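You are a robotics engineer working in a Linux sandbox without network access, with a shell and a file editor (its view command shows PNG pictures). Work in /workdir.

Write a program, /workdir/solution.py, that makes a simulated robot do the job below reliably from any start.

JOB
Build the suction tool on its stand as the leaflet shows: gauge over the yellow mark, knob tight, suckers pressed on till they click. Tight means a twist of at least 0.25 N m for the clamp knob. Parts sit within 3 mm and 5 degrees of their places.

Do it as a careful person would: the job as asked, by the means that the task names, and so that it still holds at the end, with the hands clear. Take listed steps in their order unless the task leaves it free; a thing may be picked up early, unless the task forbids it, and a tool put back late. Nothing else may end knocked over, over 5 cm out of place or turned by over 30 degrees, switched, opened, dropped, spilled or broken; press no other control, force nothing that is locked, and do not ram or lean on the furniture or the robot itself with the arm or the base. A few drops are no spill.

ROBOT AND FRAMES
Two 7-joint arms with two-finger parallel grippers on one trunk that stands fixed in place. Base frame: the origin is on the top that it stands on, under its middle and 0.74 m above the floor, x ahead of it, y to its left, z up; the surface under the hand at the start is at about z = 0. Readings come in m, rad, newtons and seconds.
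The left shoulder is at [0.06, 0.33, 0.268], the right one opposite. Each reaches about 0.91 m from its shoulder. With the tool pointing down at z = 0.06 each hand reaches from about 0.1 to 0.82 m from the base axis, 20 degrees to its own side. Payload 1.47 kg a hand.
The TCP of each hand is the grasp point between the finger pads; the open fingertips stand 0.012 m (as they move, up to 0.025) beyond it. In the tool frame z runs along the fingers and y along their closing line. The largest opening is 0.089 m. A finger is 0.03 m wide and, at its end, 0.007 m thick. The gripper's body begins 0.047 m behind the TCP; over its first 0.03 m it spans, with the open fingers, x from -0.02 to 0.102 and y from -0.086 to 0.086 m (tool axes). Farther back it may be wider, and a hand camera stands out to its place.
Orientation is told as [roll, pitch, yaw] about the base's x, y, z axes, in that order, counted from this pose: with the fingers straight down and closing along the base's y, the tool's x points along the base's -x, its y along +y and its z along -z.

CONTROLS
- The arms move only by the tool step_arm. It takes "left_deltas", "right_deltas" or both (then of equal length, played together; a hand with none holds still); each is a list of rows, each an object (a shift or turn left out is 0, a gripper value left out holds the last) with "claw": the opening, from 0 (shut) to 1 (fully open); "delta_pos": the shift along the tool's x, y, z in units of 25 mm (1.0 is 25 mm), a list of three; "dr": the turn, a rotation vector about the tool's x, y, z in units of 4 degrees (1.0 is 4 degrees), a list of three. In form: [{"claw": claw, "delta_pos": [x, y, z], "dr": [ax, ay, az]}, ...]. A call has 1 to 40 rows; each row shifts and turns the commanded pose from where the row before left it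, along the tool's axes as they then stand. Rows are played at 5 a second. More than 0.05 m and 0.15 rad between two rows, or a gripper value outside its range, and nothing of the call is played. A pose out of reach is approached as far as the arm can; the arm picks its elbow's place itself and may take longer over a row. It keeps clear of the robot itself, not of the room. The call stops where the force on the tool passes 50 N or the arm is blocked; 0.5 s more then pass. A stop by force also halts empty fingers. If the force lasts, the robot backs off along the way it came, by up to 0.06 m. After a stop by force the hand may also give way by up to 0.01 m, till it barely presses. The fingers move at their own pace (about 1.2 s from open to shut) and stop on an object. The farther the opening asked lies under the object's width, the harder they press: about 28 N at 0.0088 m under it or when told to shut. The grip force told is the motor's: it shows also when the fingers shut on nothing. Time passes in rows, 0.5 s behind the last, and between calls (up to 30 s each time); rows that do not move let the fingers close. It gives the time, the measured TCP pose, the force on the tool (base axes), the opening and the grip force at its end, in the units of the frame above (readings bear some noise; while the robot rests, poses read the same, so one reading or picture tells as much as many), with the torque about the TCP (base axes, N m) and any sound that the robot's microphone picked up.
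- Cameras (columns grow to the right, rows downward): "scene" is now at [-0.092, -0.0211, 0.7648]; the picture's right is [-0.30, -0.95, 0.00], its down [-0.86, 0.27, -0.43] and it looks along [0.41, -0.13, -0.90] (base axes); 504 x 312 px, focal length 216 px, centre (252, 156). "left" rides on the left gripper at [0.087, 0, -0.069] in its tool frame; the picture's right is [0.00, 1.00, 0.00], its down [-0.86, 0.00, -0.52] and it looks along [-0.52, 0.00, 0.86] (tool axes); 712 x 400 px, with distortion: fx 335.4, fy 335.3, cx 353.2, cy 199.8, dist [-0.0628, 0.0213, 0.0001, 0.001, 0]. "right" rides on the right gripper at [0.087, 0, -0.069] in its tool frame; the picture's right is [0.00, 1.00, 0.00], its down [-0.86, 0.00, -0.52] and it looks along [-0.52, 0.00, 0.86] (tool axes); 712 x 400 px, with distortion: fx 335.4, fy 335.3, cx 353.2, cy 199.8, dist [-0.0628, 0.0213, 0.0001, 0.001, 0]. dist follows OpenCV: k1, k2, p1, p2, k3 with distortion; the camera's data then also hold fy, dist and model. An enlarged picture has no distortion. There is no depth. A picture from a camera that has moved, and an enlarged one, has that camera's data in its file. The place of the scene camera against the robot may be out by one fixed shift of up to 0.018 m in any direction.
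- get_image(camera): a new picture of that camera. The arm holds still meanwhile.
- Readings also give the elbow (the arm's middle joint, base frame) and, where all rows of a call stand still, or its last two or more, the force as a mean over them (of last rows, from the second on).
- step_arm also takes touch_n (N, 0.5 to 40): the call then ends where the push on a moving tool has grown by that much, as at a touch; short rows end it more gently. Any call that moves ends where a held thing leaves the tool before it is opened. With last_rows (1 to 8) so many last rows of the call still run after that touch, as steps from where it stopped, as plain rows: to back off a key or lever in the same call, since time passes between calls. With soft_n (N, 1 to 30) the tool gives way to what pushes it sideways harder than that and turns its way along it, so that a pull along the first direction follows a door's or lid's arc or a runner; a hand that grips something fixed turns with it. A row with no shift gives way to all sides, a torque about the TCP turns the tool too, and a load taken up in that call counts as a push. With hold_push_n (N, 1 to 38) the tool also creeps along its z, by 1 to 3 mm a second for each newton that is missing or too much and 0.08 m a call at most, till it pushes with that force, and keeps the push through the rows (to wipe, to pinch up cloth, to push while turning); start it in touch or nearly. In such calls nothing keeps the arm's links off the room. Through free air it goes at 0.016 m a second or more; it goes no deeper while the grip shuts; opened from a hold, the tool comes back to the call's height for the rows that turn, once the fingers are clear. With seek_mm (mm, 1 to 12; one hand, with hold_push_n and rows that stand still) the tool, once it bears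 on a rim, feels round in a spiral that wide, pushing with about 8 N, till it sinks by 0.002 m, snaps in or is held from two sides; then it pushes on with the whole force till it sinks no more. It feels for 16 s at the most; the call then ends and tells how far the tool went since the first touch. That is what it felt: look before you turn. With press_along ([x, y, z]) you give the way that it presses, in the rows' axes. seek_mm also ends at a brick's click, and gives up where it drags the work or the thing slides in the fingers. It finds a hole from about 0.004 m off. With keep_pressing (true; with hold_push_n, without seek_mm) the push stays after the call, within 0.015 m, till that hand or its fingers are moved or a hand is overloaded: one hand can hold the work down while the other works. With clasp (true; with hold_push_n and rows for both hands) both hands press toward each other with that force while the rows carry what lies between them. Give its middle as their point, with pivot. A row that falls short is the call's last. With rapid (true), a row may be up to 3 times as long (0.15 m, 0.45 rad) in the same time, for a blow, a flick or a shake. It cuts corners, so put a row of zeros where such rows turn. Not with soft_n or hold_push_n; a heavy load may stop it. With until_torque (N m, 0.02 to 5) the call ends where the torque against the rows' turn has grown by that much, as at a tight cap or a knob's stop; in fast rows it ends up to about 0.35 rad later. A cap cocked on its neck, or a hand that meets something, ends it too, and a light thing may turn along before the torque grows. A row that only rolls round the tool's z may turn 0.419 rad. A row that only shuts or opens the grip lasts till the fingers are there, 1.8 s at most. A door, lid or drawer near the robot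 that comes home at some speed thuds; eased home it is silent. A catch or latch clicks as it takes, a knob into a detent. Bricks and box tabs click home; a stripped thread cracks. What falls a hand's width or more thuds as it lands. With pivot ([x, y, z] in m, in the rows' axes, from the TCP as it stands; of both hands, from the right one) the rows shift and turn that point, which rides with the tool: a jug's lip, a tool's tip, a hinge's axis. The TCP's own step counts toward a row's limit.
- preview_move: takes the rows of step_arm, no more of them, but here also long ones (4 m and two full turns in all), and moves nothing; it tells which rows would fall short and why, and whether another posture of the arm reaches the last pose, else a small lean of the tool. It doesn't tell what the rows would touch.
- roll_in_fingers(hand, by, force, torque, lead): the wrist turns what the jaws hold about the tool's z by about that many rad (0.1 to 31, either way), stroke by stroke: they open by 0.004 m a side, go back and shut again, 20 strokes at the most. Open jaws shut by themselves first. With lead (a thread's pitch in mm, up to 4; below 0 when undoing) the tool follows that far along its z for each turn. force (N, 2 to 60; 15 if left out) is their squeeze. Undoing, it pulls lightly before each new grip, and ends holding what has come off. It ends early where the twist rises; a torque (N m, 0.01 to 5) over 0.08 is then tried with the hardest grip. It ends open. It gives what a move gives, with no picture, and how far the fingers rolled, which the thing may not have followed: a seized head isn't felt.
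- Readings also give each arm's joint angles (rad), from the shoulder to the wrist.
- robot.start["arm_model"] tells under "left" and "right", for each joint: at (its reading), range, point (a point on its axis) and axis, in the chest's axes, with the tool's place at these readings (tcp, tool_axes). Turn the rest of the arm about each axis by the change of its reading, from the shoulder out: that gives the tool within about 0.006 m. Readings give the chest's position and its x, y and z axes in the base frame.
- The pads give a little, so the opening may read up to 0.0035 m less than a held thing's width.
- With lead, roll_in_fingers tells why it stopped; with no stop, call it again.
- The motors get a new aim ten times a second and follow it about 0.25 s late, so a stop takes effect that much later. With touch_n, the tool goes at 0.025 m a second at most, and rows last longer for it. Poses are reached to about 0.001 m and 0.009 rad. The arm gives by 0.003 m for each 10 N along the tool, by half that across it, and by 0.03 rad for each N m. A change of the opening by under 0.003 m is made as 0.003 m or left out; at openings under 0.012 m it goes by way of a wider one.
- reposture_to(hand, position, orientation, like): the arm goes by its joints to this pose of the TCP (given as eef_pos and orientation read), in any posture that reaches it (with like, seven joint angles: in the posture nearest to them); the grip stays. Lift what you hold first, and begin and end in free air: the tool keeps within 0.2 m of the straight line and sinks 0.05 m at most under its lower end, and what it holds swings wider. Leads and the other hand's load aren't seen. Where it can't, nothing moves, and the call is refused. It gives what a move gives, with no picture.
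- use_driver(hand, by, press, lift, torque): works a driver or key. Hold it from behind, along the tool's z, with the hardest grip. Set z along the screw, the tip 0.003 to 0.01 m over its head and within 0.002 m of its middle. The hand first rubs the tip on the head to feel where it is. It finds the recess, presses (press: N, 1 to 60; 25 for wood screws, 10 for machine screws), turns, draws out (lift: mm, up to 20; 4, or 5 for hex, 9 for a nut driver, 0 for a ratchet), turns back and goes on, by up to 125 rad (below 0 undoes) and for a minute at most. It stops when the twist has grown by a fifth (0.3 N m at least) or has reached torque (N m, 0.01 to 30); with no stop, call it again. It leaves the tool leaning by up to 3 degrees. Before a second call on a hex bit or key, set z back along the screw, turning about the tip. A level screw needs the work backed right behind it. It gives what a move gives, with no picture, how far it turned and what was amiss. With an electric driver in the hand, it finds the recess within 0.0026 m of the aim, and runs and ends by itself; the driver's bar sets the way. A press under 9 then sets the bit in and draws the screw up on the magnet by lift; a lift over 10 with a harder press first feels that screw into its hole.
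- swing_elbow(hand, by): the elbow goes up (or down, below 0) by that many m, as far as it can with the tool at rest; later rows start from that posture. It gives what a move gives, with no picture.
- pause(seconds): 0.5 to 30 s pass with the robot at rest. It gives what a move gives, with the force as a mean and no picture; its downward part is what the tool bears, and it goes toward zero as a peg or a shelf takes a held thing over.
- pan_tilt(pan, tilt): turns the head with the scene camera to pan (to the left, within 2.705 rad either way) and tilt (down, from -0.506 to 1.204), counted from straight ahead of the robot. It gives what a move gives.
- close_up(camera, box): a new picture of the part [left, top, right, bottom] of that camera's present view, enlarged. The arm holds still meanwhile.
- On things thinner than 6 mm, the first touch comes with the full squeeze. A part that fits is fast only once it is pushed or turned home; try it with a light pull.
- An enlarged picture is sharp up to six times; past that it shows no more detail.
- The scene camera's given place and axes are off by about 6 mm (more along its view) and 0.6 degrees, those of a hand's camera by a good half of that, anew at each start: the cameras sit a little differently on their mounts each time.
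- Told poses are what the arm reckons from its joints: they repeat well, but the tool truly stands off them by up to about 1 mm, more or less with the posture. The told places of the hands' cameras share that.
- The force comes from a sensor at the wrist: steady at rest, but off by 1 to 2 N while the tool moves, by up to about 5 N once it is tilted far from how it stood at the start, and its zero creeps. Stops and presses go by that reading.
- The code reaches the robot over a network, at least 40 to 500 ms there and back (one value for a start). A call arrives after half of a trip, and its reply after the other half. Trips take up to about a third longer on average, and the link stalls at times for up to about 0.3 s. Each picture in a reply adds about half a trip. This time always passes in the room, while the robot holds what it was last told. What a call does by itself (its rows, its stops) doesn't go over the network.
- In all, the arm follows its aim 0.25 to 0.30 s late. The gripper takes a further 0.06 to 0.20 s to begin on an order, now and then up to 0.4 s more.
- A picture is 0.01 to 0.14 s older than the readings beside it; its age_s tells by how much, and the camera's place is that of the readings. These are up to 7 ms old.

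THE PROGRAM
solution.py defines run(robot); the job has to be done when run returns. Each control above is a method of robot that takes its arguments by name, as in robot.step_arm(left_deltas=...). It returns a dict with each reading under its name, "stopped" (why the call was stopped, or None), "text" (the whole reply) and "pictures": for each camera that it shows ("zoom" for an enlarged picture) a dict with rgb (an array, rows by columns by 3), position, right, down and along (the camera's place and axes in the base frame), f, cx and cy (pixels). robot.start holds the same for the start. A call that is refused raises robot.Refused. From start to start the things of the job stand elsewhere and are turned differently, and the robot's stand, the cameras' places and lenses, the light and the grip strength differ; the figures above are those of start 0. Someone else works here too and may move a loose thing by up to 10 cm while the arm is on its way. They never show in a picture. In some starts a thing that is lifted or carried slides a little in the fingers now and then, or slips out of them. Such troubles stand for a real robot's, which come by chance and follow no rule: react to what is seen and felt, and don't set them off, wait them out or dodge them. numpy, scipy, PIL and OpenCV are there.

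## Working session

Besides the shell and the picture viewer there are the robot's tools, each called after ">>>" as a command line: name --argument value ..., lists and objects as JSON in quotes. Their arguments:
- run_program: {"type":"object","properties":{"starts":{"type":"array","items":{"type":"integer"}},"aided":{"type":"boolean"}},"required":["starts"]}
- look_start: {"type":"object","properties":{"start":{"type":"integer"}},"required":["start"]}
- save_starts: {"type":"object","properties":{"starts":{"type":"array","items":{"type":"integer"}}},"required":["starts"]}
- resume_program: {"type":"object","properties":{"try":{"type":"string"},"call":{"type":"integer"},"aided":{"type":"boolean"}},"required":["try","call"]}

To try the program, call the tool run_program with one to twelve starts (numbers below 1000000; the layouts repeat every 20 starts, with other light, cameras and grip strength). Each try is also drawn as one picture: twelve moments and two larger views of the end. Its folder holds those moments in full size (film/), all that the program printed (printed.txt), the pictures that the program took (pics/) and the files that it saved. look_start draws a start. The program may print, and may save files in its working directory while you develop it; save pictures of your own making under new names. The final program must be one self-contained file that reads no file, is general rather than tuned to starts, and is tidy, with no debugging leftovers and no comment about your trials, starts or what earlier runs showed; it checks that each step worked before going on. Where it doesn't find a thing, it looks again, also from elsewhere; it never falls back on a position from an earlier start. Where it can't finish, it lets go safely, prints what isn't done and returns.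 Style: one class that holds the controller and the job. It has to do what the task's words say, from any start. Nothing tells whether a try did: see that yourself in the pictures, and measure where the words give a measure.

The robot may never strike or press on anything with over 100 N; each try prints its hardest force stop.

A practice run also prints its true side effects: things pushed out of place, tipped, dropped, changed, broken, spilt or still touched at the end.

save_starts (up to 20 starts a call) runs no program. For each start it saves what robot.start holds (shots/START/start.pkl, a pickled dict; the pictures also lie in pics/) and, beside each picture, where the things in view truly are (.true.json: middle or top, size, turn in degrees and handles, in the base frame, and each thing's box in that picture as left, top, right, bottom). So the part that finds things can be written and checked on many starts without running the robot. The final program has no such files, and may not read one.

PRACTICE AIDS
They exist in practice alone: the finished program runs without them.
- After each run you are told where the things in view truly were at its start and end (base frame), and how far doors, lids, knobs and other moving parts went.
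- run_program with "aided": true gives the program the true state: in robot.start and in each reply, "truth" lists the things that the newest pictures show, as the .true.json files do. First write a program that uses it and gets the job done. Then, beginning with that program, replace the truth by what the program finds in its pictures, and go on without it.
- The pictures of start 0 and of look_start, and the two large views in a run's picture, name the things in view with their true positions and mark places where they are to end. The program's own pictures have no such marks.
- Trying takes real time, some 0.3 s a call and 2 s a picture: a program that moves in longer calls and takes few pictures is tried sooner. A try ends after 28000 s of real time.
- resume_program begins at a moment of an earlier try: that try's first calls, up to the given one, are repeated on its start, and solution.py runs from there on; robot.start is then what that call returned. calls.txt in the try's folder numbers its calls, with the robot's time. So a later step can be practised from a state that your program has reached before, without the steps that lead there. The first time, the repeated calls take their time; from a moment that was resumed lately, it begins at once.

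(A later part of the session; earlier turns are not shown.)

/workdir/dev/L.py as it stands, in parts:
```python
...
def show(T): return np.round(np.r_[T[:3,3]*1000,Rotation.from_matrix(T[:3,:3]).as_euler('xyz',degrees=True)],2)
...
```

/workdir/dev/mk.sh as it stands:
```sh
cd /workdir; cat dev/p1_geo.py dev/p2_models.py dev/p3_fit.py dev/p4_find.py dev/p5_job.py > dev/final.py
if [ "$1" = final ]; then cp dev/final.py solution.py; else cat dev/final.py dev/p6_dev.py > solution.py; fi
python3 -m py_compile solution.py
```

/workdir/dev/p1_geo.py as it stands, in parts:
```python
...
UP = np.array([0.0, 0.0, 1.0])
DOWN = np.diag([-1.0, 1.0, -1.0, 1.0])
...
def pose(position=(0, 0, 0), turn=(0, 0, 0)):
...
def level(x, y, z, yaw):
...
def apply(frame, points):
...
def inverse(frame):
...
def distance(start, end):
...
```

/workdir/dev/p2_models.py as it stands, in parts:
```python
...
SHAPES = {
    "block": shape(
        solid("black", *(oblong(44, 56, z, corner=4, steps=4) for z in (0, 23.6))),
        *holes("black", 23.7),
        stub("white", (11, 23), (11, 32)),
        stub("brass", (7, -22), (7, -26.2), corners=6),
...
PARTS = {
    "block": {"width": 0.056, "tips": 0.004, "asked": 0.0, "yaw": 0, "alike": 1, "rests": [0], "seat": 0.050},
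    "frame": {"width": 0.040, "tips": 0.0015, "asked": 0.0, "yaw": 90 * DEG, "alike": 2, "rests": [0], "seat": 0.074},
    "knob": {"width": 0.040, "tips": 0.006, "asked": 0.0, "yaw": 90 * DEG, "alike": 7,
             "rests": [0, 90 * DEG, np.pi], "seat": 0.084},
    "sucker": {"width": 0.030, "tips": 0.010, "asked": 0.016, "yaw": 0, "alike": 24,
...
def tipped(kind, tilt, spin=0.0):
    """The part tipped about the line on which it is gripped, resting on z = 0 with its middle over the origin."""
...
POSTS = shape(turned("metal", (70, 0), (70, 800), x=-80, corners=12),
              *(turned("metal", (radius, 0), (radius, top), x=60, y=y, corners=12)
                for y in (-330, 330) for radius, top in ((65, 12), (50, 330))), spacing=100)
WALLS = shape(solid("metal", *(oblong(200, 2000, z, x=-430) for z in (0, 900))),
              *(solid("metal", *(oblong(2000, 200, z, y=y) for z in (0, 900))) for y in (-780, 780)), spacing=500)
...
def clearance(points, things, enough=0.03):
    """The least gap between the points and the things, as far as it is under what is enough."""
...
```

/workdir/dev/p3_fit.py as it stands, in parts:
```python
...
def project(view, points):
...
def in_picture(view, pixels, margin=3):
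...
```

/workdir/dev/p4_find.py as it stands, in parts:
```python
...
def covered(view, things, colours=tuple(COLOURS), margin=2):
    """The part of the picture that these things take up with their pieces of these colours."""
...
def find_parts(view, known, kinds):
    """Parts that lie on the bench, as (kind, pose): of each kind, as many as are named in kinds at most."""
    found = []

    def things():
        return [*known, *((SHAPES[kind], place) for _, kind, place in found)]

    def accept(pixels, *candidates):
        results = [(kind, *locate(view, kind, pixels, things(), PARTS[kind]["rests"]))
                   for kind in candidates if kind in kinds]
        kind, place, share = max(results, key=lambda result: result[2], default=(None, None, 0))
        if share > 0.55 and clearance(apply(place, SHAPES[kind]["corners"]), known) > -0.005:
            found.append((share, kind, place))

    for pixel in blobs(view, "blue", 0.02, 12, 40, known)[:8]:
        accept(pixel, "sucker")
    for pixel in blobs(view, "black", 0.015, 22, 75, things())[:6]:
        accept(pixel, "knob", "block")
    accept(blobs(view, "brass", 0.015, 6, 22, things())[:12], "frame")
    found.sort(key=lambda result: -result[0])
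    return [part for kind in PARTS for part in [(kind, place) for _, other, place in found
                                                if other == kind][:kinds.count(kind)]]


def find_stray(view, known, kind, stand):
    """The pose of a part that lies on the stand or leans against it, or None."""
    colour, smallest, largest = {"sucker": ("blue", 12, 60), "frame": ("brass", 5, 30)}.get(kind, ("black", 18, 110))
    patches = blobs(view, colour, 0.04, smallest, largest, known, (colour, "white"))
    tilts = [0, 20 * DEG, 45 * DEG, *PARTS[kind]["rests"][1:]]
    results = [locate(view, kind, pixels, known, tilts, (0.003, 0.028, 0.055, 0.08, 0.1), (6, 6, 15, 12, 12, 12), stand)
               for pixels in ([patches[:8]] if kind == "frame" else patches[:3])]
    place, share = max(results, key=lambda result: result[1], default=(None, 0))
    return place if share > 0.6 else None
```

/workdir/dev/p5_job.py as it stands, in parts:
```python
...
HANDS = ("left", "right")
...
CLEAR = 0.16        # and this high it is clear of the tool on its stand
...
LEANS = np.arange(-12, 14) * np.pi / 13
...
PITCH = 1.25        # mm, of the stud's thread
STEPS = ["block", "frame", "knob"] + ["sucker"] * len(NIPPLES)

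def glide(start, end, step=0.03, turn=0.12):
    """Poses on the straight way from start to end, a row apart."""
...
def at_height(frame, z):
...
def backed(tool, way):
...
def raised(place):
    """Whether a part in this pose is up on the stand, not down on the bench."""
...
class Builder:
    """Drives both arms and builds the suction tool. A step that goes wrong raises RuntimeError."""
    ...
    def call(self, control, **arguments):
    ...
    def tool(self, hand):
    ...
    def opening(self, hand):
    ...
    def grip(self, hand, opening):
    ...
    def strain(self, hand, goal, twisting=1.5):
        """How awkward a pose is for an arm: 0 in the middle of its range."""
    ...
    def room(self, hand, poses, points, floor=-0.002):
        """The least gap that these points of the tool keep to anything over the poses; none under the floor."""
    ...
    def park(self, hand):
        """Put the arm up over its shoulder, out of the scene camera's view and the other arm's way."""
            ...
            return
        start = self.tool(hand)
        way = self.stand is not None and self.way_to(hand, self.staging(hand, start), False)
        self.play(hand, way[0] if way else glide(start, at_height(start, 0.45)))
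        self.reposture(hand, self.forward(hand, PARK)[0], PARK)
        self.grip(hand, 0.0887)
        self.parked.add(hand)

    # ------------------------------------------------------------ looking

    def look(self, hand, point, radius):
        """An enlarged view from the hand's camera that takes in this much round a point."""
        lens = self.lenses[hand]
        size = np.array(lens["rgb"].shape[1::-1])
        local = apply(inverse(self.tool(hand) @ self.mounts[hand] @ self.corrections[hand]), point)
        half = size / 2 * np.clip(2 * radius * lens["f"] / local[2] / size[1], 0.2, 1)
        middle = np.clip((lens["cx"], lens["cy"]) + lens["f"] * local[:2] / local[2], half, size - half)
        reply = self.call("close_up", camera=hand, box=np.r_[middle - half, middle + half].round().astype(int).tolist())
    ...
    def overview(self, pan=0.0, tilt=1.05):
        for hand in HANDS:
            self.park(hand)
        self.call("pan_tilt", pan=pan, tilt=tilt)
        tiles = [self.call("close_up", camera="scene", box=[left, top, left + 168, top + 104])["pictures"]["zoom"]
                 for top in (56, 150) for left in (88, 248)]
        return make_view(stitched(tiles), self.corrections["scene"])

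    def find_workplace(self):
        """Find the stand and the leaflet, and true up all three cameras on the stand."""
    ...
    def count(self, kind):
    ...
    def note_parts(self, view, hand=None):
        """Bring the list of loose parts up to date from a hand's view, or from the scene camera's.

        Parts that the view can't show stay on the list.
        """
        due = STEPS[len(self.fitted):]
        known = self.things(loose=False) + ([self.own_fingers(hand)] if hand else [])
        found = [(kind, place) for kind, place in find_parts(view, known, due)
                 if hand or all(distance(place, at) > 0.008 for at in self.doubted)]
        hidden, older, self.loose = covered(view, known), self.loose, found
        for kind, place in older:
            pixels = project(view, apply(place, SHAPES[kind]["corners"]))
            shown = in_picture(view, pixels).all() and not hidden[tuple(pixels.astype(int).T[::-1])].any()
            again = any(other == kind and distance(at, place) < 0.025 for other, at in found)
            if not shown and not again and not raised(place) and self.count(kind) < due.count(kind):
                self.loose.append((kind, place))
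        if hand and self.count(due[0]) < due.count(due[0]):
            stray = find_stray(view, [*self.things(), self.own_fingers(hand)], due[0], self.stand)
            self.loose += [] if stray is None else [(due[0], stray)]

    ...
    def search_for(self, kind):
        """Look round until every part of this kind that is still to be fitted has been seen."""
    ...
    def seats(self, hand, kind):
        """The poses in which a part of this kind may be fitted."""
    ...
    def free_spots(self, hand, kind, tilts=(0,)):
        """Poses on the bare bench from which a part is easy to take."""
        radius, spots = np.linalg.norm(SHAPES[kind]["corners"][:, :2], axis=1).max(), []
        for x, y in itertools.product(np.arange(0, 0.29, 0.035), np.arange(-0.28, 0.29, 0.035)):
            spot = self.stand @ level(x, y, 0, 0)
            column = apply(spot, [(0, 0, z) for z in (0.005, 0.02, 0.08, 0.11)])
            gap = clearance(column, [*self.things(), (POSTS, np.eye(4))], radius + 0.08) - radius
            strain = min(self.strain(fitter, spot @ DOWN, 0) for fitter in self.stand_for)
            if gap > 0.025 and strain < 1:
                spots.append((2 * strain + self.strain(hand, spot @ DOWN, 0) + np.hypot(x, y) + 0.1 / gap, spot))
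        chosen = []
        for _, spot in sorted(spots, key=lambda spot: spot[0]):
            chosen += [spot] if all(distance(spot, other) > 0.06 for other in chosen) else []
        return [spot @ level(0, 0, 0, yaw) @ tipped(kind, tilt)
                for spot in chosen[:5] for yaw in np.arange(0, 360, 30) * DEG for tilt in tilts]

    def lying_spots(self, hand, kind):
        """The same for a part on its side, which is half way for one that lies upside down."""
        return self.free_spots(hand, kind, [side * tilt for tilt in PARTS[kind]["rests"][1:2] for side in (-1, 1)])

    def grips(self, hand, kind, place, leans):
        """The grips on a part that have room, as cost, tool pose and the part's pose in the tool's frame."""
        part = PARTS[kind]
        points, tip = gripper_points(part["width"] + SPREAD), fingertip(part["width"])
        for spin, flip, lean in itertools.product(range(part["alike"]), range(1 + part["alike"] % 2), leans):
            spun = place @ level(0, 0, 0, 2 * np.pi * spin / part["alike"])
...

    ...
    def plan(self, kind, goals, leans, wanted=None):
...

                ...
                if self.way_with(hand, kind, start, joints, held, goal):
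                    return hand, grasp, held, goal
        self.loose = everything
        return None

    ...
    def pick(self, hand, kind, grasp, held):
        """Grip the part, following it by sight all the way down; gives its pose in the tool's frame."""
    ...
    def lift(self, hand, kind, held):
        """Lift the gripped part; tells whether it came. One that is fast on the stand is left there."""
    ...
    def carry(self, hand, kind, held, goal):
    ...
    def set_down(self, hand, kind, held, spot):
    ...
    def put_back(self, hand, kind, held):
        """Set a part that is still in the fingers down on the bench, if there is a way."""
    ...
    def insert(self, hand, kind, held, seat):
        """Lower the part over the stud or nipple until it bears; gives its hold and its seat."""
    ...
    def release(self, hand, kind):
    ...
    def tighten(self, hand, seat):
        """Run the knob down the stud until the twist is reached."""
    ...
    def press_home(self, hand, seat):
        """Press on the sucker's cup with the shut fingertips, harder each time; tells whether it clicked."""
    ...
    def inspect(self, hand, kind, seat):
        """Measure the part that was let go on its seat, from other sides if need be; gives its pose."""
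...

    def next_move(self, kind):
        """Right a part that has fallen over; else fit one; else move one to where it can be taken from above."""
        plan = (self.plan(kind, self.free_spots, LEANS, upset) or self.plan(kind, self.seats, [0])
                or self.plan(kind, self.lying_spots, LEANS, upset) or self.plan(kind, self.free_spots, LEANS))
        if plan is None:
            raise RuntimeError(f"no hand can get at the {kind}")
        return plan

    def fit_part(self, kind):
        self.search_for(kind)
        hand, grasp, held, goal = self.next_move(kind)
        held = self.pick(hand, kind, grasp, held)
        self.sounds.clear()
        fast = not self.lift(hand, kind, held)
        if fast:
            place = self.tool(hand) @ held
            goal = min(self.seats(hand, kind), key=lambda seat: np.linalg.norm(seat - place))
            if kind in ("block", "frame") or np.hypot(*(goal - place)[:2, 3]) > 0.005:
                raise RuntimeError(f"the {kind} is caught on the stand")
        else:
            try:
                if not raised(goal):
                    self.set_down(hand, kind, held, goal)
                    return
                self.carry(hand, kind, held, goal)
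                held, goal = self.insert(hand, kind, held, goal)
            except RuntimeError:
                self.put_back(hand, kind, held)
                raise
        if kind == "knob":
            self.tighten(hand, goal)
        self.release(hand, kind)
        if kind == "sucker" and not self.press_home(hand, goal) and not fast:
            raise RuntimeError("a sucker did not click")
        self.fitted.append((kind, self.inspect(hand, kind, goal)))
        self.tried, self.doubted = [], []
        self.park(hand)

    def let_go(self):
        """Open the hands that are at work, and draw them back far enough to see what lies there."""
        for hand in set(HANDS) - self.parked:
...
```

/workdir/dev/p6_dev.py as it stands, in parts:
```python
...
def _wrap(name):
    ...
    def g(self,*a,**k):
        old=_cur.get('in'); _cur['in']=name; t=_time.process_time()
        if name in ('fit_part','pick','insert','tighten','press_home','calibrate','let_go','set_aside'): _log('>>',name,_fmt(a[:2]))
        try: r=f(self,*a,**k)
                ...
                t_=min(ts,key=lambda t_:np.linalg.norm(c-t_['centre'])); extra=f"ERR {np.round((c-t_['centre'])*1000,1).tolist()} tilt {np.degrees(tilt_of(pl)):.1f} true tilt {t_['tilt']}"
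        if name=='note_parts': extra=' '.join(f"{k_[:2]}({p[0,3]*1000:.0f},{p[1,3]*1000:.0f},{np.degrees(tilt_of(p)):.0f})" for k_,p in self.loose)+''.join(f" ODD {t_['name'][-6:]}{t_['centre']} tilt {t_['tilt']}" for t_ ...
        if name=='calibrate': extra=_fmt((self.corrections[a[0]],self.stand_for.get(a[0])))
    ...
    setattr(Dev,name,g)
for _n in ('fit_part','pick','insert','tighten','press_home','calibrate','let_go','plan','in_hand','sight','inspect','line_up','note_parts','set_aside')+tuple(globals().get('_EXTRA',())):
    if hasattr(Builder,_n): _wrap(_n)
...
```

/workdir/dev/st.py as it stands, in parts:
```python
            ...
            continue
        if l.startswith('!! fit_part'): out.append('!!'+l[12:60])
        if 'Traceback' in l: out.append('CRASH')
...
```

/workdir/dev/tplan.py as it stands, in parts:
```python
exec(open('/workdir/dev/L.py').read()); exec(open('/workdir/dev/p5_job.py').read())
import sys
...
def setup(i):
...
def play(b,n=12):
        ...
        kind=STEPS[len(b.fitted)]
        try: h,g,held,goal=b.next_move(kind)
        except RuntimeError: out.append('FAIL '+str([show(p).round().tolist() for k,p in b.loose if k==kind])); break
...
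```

```bash
cd /workdir && sleep 20; cat /tmp/sv.txt; cat > dev/tlying.py <<'E'
exec(open('/workdir/dev/tplan.py').read())
rng=np.random.default_rng(int(sys.argv[1]))
for k in range(int(sys.argv[2])):
    i=rng.integers(20); b=setup(i)
    kind=['sucker','sucker','sucker','knob'][k%4]
    n=STEPS.index(kind)+(3 if kind=='sucker' else 0)
    for kd in STEPS[:n]: b.fitted.append((kd,b.seats('left',kd)[0]))
    b.loose=[(kd,p) for kd,p in b.loose if kd in STEPS[n:] and kd!=kind]
    tilt=PARTS[kind]['rests'][1 if k%4<2 else 2]
    while True:
        p=b.stand@level(rng.uniform(-.15,.3),rng.uniform(-.35,.35),0,rng.uniform(0,6.28))@tipped(kind,tilt)
        if p[0,3]>.08 and clearance(apply(p,SHAPES[kind]['corners']),[*b.things(),(POSTS,np.eye(4))])>.002: break
    b.loose.append((kind,p)); t=time.time()
    print(i,kind,show(p).round(),show(inverse(b.stand)@p)[:2].round(),'|'.join(play(b,3)),round(time.time()-t),flush=True)
E
timeout 500 python3 dev/tlying.py 1 16
```

```text
0 7 0.0 10.4 su88 su94 su85 su86 su35 su50 su34 su34 su54 su29 su19 su32 su20 kn28 kn38 kn30 bl88 kn92 bl21 kn34 kn45 kn32 bl21 fr77
1 7 0.0 10.5 le58 su89 su91 su90 su89 su23 su32 su23 su19 su24 su21 kn29 kn39 kn26 bl85 kn95 bl22 fr78
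2 7 0.0 14.0 le60 su82 su84 su91 su88 su25 su30 su21 su18 su26 su21 su5 su14 su0 kn26 kn38 kn25 bl87 kn93 bl22 kn31 kn44 kn41 bl18 kn38 kn36 kn39 bl11 fr78
3 7 0.0 13.4 le59 su91 su91 su84 su88 su21 su30 su19 su14 su22 su13 kn24 kn38 kn27 bl88 kn95 bl22 kn23 kn46 kn33 bl20 fr81
4 7 0.0 13.1 le57 su91 su90 su87 su91 su24 su34 su27 su17 su28 su20 kn24 kn41 kn24 bl86 kn95 bl27 kn36 kn33 kn32 bl10 fr64
5 7 0.0 13.5 le61 su87 su85 su89 su82 su28 su37 su24 su19 su30 su23 kn28 kn37 kn34 bl85 kn96 bl28 kn36 kn42 kn36 bl16 fr75
6 7 0.0 9.1 su91 su89 su89 su93 su38 su50 su35 su19 su30 su22 kn32 kn44 kn35 bl87 kn96 bl23 fr77
7 7 0.0 13.2 le64 su92 su93 su39 su50 su28 su94 su90 su33 su48 su33 su26 su38 su24 su29 su31 su19 kn28 kn29 kn34 bl86 kn95 bl25 kn20 kn30 kn27 bl21 fr74
8 7 0.0 11.8 le64 su92 su34 su47 su26 su31 su44 su31 su89 su93 su91 su23 su33 su24 kn25 kn36 kn25 bl85 kn96 bl23 kn22 kn27 kn26 bl19 fr82
9 7 0.0 9.4 le57 su91 su90 su92 su89 su27 su38 su21 su16 su32 su19 kn27 kn39 kn30 bl87 kn95 bl23 fr80
10 7 0.0 12.9 le59 su92 su91 su91 su90 su28 su37 su19 su20 su34 su24 kn29 kn28 kn31 bl88 kn96 bl26 kn29 kn45 kn37 bl18 fr80
11 7 0.0 12.6 le62 su90 su91 su86 su83 su30 su37 su30 su31 su23 su26 su18 su29 su25 kn34 kn30 kn33 bl87 kn22 kn27 kn23 bl31 kn95 bl26 fr78
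12 7 0.0 11.6 le59 su91 su90 su90 su88 su28 su33 su22 su16 su29 su18 kn33 kn35 kn32 bl90 kn95 bl26 kn28 kn43 kn35 bl17 fr76
13 7 0.0 17.8 le61 su83 su83 su89 su93 su29 su35 su23 su19 su26 su20 su9 su13 su0 kn30 kn22 kn37 bl86 kn27 kn40 kn33 bl16 kn88 bl26 kn28 kn49 kn36 bl20 fr78
14 7 0.0 16.2 le58 su87 su92 su89 su90 su29 su35 su30 su19 su34 su22 kn28 kn39 kn30 bl87 kn94 bl29 kn37 kn34 kn35 bl18 kn31 kn52 kn38 bl15 fr74
15 7 0.0 10.1 su89 su92 su90 su91 su34 su48 su29 su32 su46 su29 su27 su36 su28 kn24 kn35 kn30 bl88 kn92 bl17 fr76
16 7 0.0 14.6 le56 su83 su88 su91 su82 su24 su32 su27 su14 su26 su16 kn26 kn38 kn28 bl86 kn95 bl25 kn27 kn43 kn35 bl12 kn36 kn34 kn37 bl12 fr77
17 7 0.0 14.4 le59 su88 su91 su90 su91 su25 su32 su22 su21 su31 su25 kn32 kn36 kn36 bl87 kn26 kn39 kn34 bl19 kn96 bl27 kn31 kn31 kn29 bl10 fr71
18 7 0.0 14.2 le57 su85 su90 su84 su88 su25 su32 su22 su17 su27 su20 kn23 kn32 kn24 bl84 kn95 bl22 kn28 kn44 kn35 bl15 kn35 kn32 kn29 bl12 fr74
19 7 0.0 9.1 le59 su89 su88 su88 su86 su26 su34 su20 su29 su25 su23 su19 su23 su16 kn27 kn49 kn32 bl89 kn88 bl28 kn28 kn45 kn37 bl19 kn35 kn42 kn37 bl15 fr75
9 sucker [ 254. -260.   12.    0.   84.  -17.] [196.  14.] MOVE r g30 lean42>42 [ 254. -260.]>[261.  12.]|sr r40 g30 w15>6 2
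10 sucker [ 126. -165.   12.    0.   84.   28.] [ 218. -142.] MOVE l g30 lean1>1 [ 126. -165.]>[194.  59.]|MOVE r g30 lean1>1 [194.  59.]>[ 346. -274.]|MOVE r g30 lean42>42 [ 346. -274.]>[ 554. -284.] 3
19 sucker [213. -55.  28. 180.   0. 139.] [  31. -208.] MOVE r g30 lean42>54 [213. -55.]>[ 540. -358.]|MOVE r g30 lean29>55 [ 540. -358.]>[ 430. -379.]|sr r37 g30 w7>16 8
2 knob [ 106. -174.   20. -180.    0.  -50.] [ 188. -154.] MOVE r g30 lean42>48 [ 106. -174.]>[ 438. -355.]|MOVE r g23 lean48>42 [ 438. -355.]>[ 325. -420.]|kr r28 g30 w-8>-2 3
2 sucker [ 254. -472.   12.    0.   84.   60.] [296. 161.] MOVE r g30 lean56>28 [ 254. -472.]>[ 349. -346.]|sr r29 g30 w4>10 1
19 sucker [ 244.   14.   12.    0.   84. -146.] [ -39. -235.] MOVE l g30 lean56>28 [244.  14.]>[134. -81.]|sr r26 g30 w1>16 1
8 sucker [ 490. -236.   28.  180.    0.  -80.] [-98.  86.] MOVE r g8 lean55>41 [ 490. -236.]>[216. -67.]|MOVE l g28 lean29>55 [216. -67.]>[320.  25.]|sr r44 g30 w7>-7 3
10 knob [ 499. -406.   20. -180.    0.  149.] [126. 292.] MOVE r g30 lean42>48 [ 499. -406.]>[ 353. -320.]|MOVE r g30 lean48>42 [ 353. -320.]>[183. -61.]|kl r41 g30 w2>-6 2
14 sucker [129.  53.  12.  -0.  84.  95.] [  66. -296.] MOVE r g30 lean1>1 [129.  53.]>[256.  -0.]|MOVE l g30 lean42>42 [256.  -0.]>[136. -11.]|sr r33 g30 w-2>5 4
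10 sucker [ 251. -313.   12.    0.   84.  -41.] [235.  51.] MOVE r g30 lean42>42 [ 251. -313.]>[ 505. -234.]|sr r45 g30 w3>6 4
6 sucker [261. 193.  28. 180.   0. -89.] [79.  8.] MOVE r g13 lean42>54 [261. 193.]>[130. 152.]|MOVE l g30 lean27>27 [130. 152.]>[200.  12.]|MOVE r g30 lean29>55 [200.  12.]>[ 95. 166.] 4
16 knob [ 599. -215.   20.  180.    0.   20.] [-83. 224.] MOVE r g7 lean42>48 [ 599. -215.]>[246.  14.]|MOVE l g5 lean35>55 [246.  14.]>[ 209. -187.]|kl r54 g30 w-1>-6 5
15 sucker [ 361. -348.   12.   -0.   84. -111.] [-69. 199.] MOVE r g30 lean1>1 [ 361. -348.]>[296.  37.]|MOVE r g30 lean1>1 [296.  37.]>[113. 142.]|MOVE l g30 lean42>42 [113. 142.]>[ 115. -152.] 12
15 sucker [ 415. -409.   12.   -0.   84.  130.] [-122.  259.] MOVE r g10 lean29>55 [ 415. -409.]>[149.  23.]|sl r32 g30 w-1>55 1
16 sucker [227. -45.  28. 180.   0.  47.] [  62. -158.] MOVE r g30 lean42>54 [227. -45.]>[ 541. -292.]|MOVE r g30 lean29>55 [ 541. -292.]>[ 357. -287.]|sr r30 g30 w6>6 6
17 knob [188.  45.  20. 180.   0.   5.] [ -23. -199.] MOVE l g30 lean42>48 [188.  45.]>[  68. -147.]|MOVE r g30 lean21>21 [  68. -147.]>[93. 26.]|MOVE r g30 lean7>7 [93. 26.]>[118. 100.] 7
```

```bash
cd /workdir && python3 - <<'E'
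s=open('dev/p4_find.py').read()
a=s.index('    found.sort(key=lambda result: -result[0])'); b=s.index('def find_stray')
s=s[:a]+'    return [(kind, place) for _, kind, place in sorted(found, key=lambda result: -result[0])]\n\n\n'+s[b:]
s=s.replace('''"""Parts that lie on the bench, as (kind, pose): of each kind, as many as are named in kinds at most."""''','''"""Parts of these kinds that lie on the bench, as (kind, pose); the surest first."""''')
open('dev/p4_find.py','w').write(s)

s=open('dev/p5_job.py').read()
def sub(a,b,new):
    global s
    i=s.index(a); j=s.index(b,i) if b else len(s)
    s=s[:i]+new+s[j:]
sub('        found = [(kind, place) for kind, place in find_parts','        if hand and self.count(due[0])','''        found = [(kind, place) for kind, place in find_parts(view, known, due)
                 if clearance(place[None, :3, 3], [(WALLS, self.stand)]) > 0
                 and (hand or all(distance(place, at) > 0.008 for at in self.doubted))]
        hidden, older, self.loose = covered(view, known), self.loose, []
        for kind, place in older:
            pixels = project(view, apply(place, SHAPES[kind]["corners"]))
            shown = in_picture(view, pixels).all() and not hidden[tuple(pixels.astype(int).T[::-1])].any()
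            again = any(other == kind and distance(at, place) < 0.025 for other, at in found)
            found += [] if shown or again or raised(place) else [(kind, place)]
        for kind, place in found:
            self.loose += [(kind, place)] if self.count(kind) < due.count(kind) else []
''')
sub('    def lying_spots(','    def grips(','''    def lying_spots(self, hand, kind):
        """Poses on its side from which a part is easy to right: the hand has room off its top."""
        spots = self.free_spots(hand, kind, [side * tilt for tilt in PARTS[kind]["rests"][1:2] for side in (-1, 1)])
        wrists = [pose(apply(spot, (0, 0, 0.18)) + 0.15 * UP) @ DOWN for spot in spots]
        return [spot for spot, wrist in zip(spots, wrists)
                if clearance(wrist[None, :3, 3], [*self.things(), (POSTS, np.eye(4))], 0.2) > 0.12
                and min(self.strain(fitter, wrist, 0) for fitter in self.stand_for) < 0.3]

''')
s=s.replace("                    return hand, grasp, held, goal\n","                    return hand, kind, grasp, held, goal\n")
sub('    def next_move(',None,'''    def next_move(self, kind):
        """Right a part that has fallen over; else fit one; else move one, or what lies by it, to make room."""
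        places = [place for other, place in self.loose if other == kind]
        options = [(kind, self.free_spots, LEANS, upset), (kind, self.seats, [0]),
                   (kind, self.lying_spots, LEANS, upset), (kind, self.free_spots, LEANS)]
        options += [(other, self.free_spots, LEANS, lambda at: min(distance(at, place) for place in places) < 0.12)
                    for other in PARTS if other != kind]
        for option in options:
            plan = self.plan(*option)
            if plan:
                return plan
        self.doubted += places
        self.loose = [part for part in self.loose if part[0] != kind]
        raise RuntimeError(f"no hand can get at the {kind}")

    def work_on(self, kind):
        """Make one move towards fitting a part of this kind; tells whether one is on now."""
        self.search_for(kind)
        hand, kind, grasp, held, goal = self.next_move(kind)
        held = self.pick(hand, kind, grasp, held)
        self.sounds.clear()
        fast = not self.lift(hand, kind, held)
        if fast:
            place = self.tool(hand) @ held
            goal = min(self.seats(hand, kind), key=lambda seat: np.linalg.norm(seat - place))
            if kind in ("block", "frame") or np.hypot(*(goal - place)[:2, 3]) > 0.005:
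                raise RuntimeError(f"the {kind} is caught on the stand")
        else:
            try:
                if not raised(goal):
                    self.set_down(hand, kind, held, goal)
                    return False
                self.carry(hand, kind, held, goal)
                held, goal = self.insert(hand, kind, held, goal)
            except RuntimeError:
                self.put_back(hand, kind, held)
                raise
        if kind == "knob":
            self.tighten(hand, goal)
        self.release(hand, kind)
        if kind == "sucker" and not self.press_home(hand, goal) and not fast:
            raise RuntimeError("a sucker did not click")
        self.fitted.append((kind, self.inspect(hand, kind, goal)))
        return True

    def fit_part(self, kind):
        self.tried, self.doubted = [], []
        self.park_both()
        for _ in range(ATTEMPTS):
            try:
                if self.work_on(kind):
                    return
            except RuntimeError as setback:
                print(f"Setback: {setback}.")
                self.let_go()
        raise RuntimeError(f"the {kind} could not be fitted")

    def let_go(self):
        """Open the hands that are at work, and draw them back far enough to see what lies there."""
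        for hand in set(HANDS) - self.parked:
            self.grip(hand, self.opening(hand) + 0.015)
            back = backed(self.tool(hand), 0.05)
            self.play(hand, glide(self.tool(hand), back, 0.01) + glide(back, at_height(back, max(back[2, 3], CLEAR))))
            self.grip(hand, 0.0887)

    def build(self):
        try:
            self.find_workplace()
            for kind in STEPS:
                self.fit_part(kind)
            print("The suction tool is built.")
        except (RuntimeError, LookupError) as failure:
            print(f"Giving up: {failure}. Not fitted: {', '.join(STEPS[len(self.fitted):])}.")
            self.let_go()
        self.park_both()


def run(robot):
    Builder(robot).build()
''')
s=s.replace('''    # ------------------------------------------------------------ looking
''','''    def park_both(self):
        for hand in HANDS:
            self.park(hand)

    # ------------------------------------------------------------ looking
''')
s=s.replace('''        for hand in HANDS:
            self.park(hand)
        self.call("pan_tilt"''','''        self.park_both()
        self.call("pan_tilt"''')
s=s.replace('''STEPS = [''','''ATTEMPTS = 12       # moves that one part may take
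STEPS = [''')
open('dev/p5_job.py','w').write(s)
d=open('dev/p6_dev.py').read()
d=d.replace("'fit_part','pick','insert','tighten','press_home','calibrate','let_go','set_aside'): _log","'work_on','pick','insert','tighten','press_home','calibrate','let_go','set_down','put_back','lift','carry'): _log")
d=d.replace("for _n in ('fit_part','pick',","for _n in ('work_on','carry','lift','put_back','pick',").replace("'plan','in_hand'","'next_move','in_hand'").replace("'note_parts','set_aside')","'note_parts','set_down')")
d=d.replace("if name=='note_parts': extra=' '.join(","if name=='note_parts': extra=f'pic{self.n} {a[1]} '+' '.join(")
open('dev/p6_dev.py','w').write(d)
t=open('dev/tplan.py').read().replace("h,g,held,goal=b.next_move(kind)","h,kind,g,held,goal=b.next_move(kind)"); open('dev/tplan.py','w').write(t)
t=open('dev/st.py').read().replace("if l.startswith('!! fit_part'): out.append('!!'+l[12:60])","if l.startswith('!! work_on'): out.append('!!'+l[11:60])\n        if l.startswith('<< set_down'): out.append('DOWN')"); open('dev/st.py','w').write(t)
E
sh dev/mk.sh; timeout 500 python3 dev/tlying.py 1 16 | cut -c1-230
```

```text
9 sucker [ 254. -260.   12.    0.   84.  -17.] [196.  14.] MOVE r g30 lean42>42 [ 254. -260.]>[261.  12.]|sr r40 g30 w15>6 2
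10 sucker [ 126. -165.   12.    0.   84.   28.] [ 218. -142.] MOVE l g30 lean1>1 [ 126. -165.]>[ 99. -46.]|MOVE r g30 lean42>42 [ 99. -46.]>[257.  13.]|sr r40 g30 w15>6 3
19 sucker [213. -55.  28. 180.   0. 139.] [  31. -208.] MOVE r g30 lean42>54 [213. -55.]>[ 415. -394.]|MOVE r g30 lean42>42 [ 415. -394.]>[ 554. -354.]|sr r49 g30 w3>16 25
2 knob [ 106. -174.   20. -180.    0.  -50.] [ 188. -154.] MOVE r g30 lean42>48 [ 106. -174.]>[ 389. -405.]|MOVE r g30 lean48>42 [ 389. -405.]>[ 301. -495.]|kr r29 g30 w3>-2 4
2 sucker [ 254. -472.   12.    0.   84.   60.] [296. 161.] MOVE r g30 lean56>28 [ 254. -472.]>[ 349. -346.]|sr r29 g30 w4>10 1
19 sucker [ 244.   14.   12.    0.   84. -146.] [ -39. -235.] MOVE l g30 lean56>28 [244.  14.]>[134. -81.]|sr r26 g30 w1>16 1
8 sucker [ 490. -236.   28.  180.    0.  -80.] [-98.  86.] MOVE r g8 lean55>41 [ 490. -236.]>[262.  32.]|MOVE l g30 lean56>28 [262.  32.]>[390.  95.]|sr r54 g30 w-7>-7 3
10 knob [ 499. -406.   20. -180.    0.  149.] [126. 292.] MOVE r g30 lean42>48 [ 499. -406.]>[ 353. -320.]|MOVE r g30 lean48>42 [ 353. -320.]>[183. -61.]|kl r41 g30 w2>-6 3
14 sucker [129.  53.  12.  -0.  84.  95.] [  66. -296.] MOVE r g30 lean1>1 [129.  53.]>[ 443. -288.]|MOVE r g30 lean42>42 [ 443. -288.]>[211.  63.]|sr r42 g30 w6>5 6
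10 sucker [ 251. -313.   12.    0.   84.  -41.] [235.  51.] MOVE r g30 lean42>42 [ 251. -313.]>[ 505. -234.]|sr r45 g30 w3>6 4
6 sucker [261. 193.  28. 180.   0. -89.] [79.  8.] MOVE r g13 lean42>54 [261. 193.]>[212.  54.]|MOVE r g30 lean29>55 [212.  54.]>[130. 166.]|MOVE r g30 lean14>14 [130. 166.]>[270. -45.] 25
16 knob [ 599. -215.   20.  180.    0.   20.] [-83. 224.] MOVE r g7 lean42>48 [ 599. -215.]>[ 377. -348.]|MOVE r g30 lean48>42 [ 377. -348.]>[260.  11.]|kr r39 g30 w28>11 3
15 sucker [ 361. -348.   12.   -0.   84. -111.] [-69. 199.] MOVE r g30 lean1>1 [ 361. -348.]>[302.  95.]|MOVE r g30 lean42>42 [302.  95.]>[114. -47.]|sl r38 g30 w7>55 13
15 sucker [ 415. -409.   12.   -0.   84.  130.] [-122.  259.] MOVE r g10 lean29>55 [ 415. -409.]>[149.  23.]|sl r32 g30 w-1>55 1
16 sucker [227. -45.  28. 180.   0.  47.] [  62. -158.] MOVE r g30 lean42>54 [227. -45.]>[ 396. -327.]|MOVE r g30 lean42>42 [ 396. -327.]>[ 555. -288.]|sr r50 g30 w-5>6 6
17 knob [188.  45.  20. 180.   0.   5.] [ -23. -199.] MOVE l g30 lean42>48 [188.  45.]>[ -21. -157.]|MOVE l g30 lean48>48 [ -21. -157.]>[143.  75.]|MOVE l g30 lean35>55 [143.  75.]>[  64. -161.] 35
```

```bash
cd /workdir && sed -i 's/if gap > 0.025 and strain < 1:/if gap > 0.025 and strain < 1 and spot[0, 3] > 0.17:/' dev/p5_job.py && sh dev/mk.sh && timeout 500 python3 dev/tplan.py 6 15 17 11 5 | cut -c1-330
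```

```text
6 MOVE l g30 lean28>28 [218. 314.]>[200.  61.]|bl r30 g30 w62>-155|fl r43 g30 w-36>-65|kl r41 g7 w-8>-5|sl r34 g30 w55>73|sl r46 g30 w7>7|MOVE r g30 lean28>28 [190. 221.]>[270.  25.]|sl r37 g30 w-5>1|MOVE l g12 lean28>28 [423. 275.]>[341. 410.]|sl r29 g30 w-1>1 17
15 br r32 g30 w15>143|fr r49 g30 w-85>-127|MOVE r g12 lean28>28 [ 109. -238.]>[219.  24.]|kr r39 g30 w-5>-7|sl r50 g15 w111>6|sl r63 g15 w-20>58|sr r33 g14 w82>96|MOVE r g11 lean28>28 [366. -71.]>[ 293. -430.]|sr r25 g30 w-6>-1 26
17 br r37 g13 w-61>4|fl r32 g30 w40>15|MOVE l g22 lean28>28 [297. -11.]>[189.  12.]|kr r37 g30 w18>4|sr r34 g30 w7>0|sr r45 g30 w1>-2|sr r27 g30 w2>-6|sr r55 g30 w-25>-22 5
11 MOVE l g25 lean55>55 [ 211. -295.]>[ 184. -135.]|bl r48 g27 w-0>103|fr r34 g30 w67>111|kr r30 g16 w-92>-69|sr r54 g30 w-3>-2|sr r39 g23 w-49>-48|sr r60 g30 w-7>-5|sr r56 g15 w-57>32 7
5 bl r41 g30 w25>-81|fl r36 g30 w25>9|MOVE r g17 lean28>28 [ 387. -202.]>[ 382. -410.]|kr r33 g30 w12>11|sr r40 g30 w-7>2|sr r22 g30 w1>2|MOVE l g10 lean14>14 [447. -62.]>[ 184. -113.]|sr r25 g30 w-0>3|MOVE l g9 lean42>42 [396.  -9.]>[ 184. -113.]|sr r25 g30 w-0>6 7
```

>>> run_program --starts '[0,3,6,2]' --aided true

```text
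start 0: the program ran to its end; ended at 988 s after 452 calls; force stops 0; side effects: none; picture: runs/024_start0/film.png
truly, at the start (base frame, m): ejector block middle [0.226, -0.112, 0.012], turned 176.0 degrees; suction frame middle [0.227, 0.183, 0.012], turned 71.0 degrees; clamp knob middle [0.221, -0.012, 0.011], turned -170.0 degrees; bellows sucker middle [0.129, -0.191, 0.015], turned 158.0 degrees; bellows sucker middle [0.354, -0.205, 0.015], turned -139.0 degrees; bellows sucker middle [0.197, -0.349, 0.015], turned -138.0 degrees; bellows sucker middle [0.24, -0.228, 0.015], turned 93.0 degrees; leaflet middle [0.56, -0.112, 0.133], turned -86.0 degrees
truly, at the end (base frame, m): ejector block middle [0.344, -0.1, 0.062], turned -90.0 degrees; suction frame middle [0.34, -0.1, 0.086], turned 90.0 degrees; clamp knob middle [0.34, -0.1, 0.095], turned -115.0 degrees; bellows sucker middle [0.374, -0.041, 0.103], turned 68.0 degrees; bellows sucker middle [0.374, -0.159, 0.103], turned -95.0 degrees; bellows sucker middle [0.306, -0.159, 0.103], turned 84.0 degrees; bellows sucker middle [0.306, -0.041, 0.103], turned 108.0 degrees
Setback: the block is not where it was seen.
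Setback: the part is not between the fingers.
Setback: the part is not between the fingers.
The suction tool is built.

start 3: the program ran to its end; ended at 865 s after 397 calls; force stops 0; side effects: none; picture: runs/024_start3/film.png
truly, at the start (base frame, m): ejector block middle [0.182, -0.262, 0.012], turned -82.0 degrees; suction frame middle [0.158, 0.004, 0.012], turned -60.0 degrees; clamp knob middle [0.321, -0.024, 0.011], turned -64.0 degrees; bellows sucker middle [0.444, -0.19, 0.015], turned -44.0 degrees; bellows sucker middle [0.515, -0.188, 0.015], turned 109.0 degrees; bellows sucker middle [0.517, -0.276, 0.015], turned -62.0 degrees; bellows sucker middle [0.726, -0.302, 0.015], turned 2.0 degrees; leaflet middle [0.506, 0.011, 0.133], turned -45.0 degrees
truly, at the end (base frame, m): ejector block middle [0.349, -0.145, 0.062], turned -46.0 degrees; suction frame middle [0.347, -0.148, 0.086], turned -45.0 degrees; clamp knob middle [0.347, -0.148, 0.095], turned -99.0 degrees; bellows sucker middle [0.365, -0.214, 0.103], turned -10.0 degrees; bellows sucker middle [0.413, -0.166, 0.103], turned -160.0 degrees; bellows sucker middle [0.329, -0.083, 0.103], turned 31.0 degrees; bellows sucker middle [0.281, -0.131, 0.103], turned 48.0 degrees
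Setback: the sucker is not where it was seen.
Setback: the sucker is not where it was seen.
Setback: the sucker is not where it was seen.
The suction tool is built.

start 6: the program ran to its end; ended at 867 s after 398 calls; force stops 0; side effects: none; picture: runs/024_start6/film.png
truly, at the start (base frame, m): ejector block middle [0.217, 0.309, 0.012], turned 162.0 degrees; suction frame middle [0.46, 0.502, 0.012], turned 168.0 degrees; clamp knob middle [0.419, 0.128, 0.011], turned -81.0 degrees; bellows sucker middle [0.19, 0.22, 0.015], turned 129.0 degrees; bellows sucker middle [0.403, 0.359, 0.015], turned -83.0 degrees; bellows sucker middle [0.423, 0.276, 0.015], turned 110.0 degrees; bellows sucker middle [0.238, -0.097, 0.015], turned 174.0 degrees; leaflet middle [0.566, 0.2, 0.133], turned -90.0 degrees
truly, at the end (base frame, m): ejector block middle [0.344, 0.2, 0.062], turned -90.0 degrees; suction frame middle [0.34, 0.2, 0.086], turned 90.0 degrees; clamp knob middle [0.34, 0.2, 0.095], turned -80.0 degrees; bellows sucker middle [0.306, 0.141, 0.103], turned 142.0 degrees; bellows sucker middle [0.375, 0.259, 0.103], turned -86.0 degrees; bellows sucker middle [0.307, 0.259, 0.103], turned 79.0 degrees; bellows sucker middle [0.374, 0.141, 0.103], turned -156.0 degrees
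Setback: the part is not between the fingers.
Setback: the part is not between the fingers.
Setback: no hand can get at the frame.
Setback: no hand can get at the frame.
Setback: no hand can get at the frame.
The suction tool is built.

start 2: the program ran to its end; ended at 862 s after 350 calls; force stops 0; side effects: none; picture: runs/024_start2/film.png
truly, at the start (base frame, m): ejector block middle [0.121, -0.082, 0.012], turned -91.0 degrees; suction frame middle [0.182, 0.061, 0.012], turned -59.0 degrees; clamp knob middle [0.317, -0.393, 0.011], turned -180.0 degrees; bellows sucker middle [0.409, -0.226, 0.015], turned 159.0 degrees; bellows sucker middle [0.317, -0.025, 0.015], turned 78.0 degrees; bellows sucker middle [0.268, -0.076, 0.015], turned -81.0 degrees; bellows sucker middle [0.268, -0.213, 0.015], turned -97.0 degrees; leaflet middle [0.506, 0.011, 0.133], turned -45.0 degrees
truly, at the end (base frame, m): ejector block middle [0.349, -0.146, 0.062], turned -45.0 degrees; suction frame middle [0.346, -0.148, 0.086], turned -46.0 degrees; clamp knob middle [0.347, -0.148, 0.095], turned -155.0 degrees; bellows sucker middle [0.412, -0.167, 0.103], turned -175.0 degrees; bellows sucker middle [0.281, -0.13, 0.103], turned 57.0 degrees; bellows sucker middle [0.363, -0.214, 0.103], turned -110.0 degrees; bellows sucker middle [0.33, -0.082, 0.103], turned -56.0 degrees
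Setback: the sucker is not where it was seen.
The suction tool is built.
```

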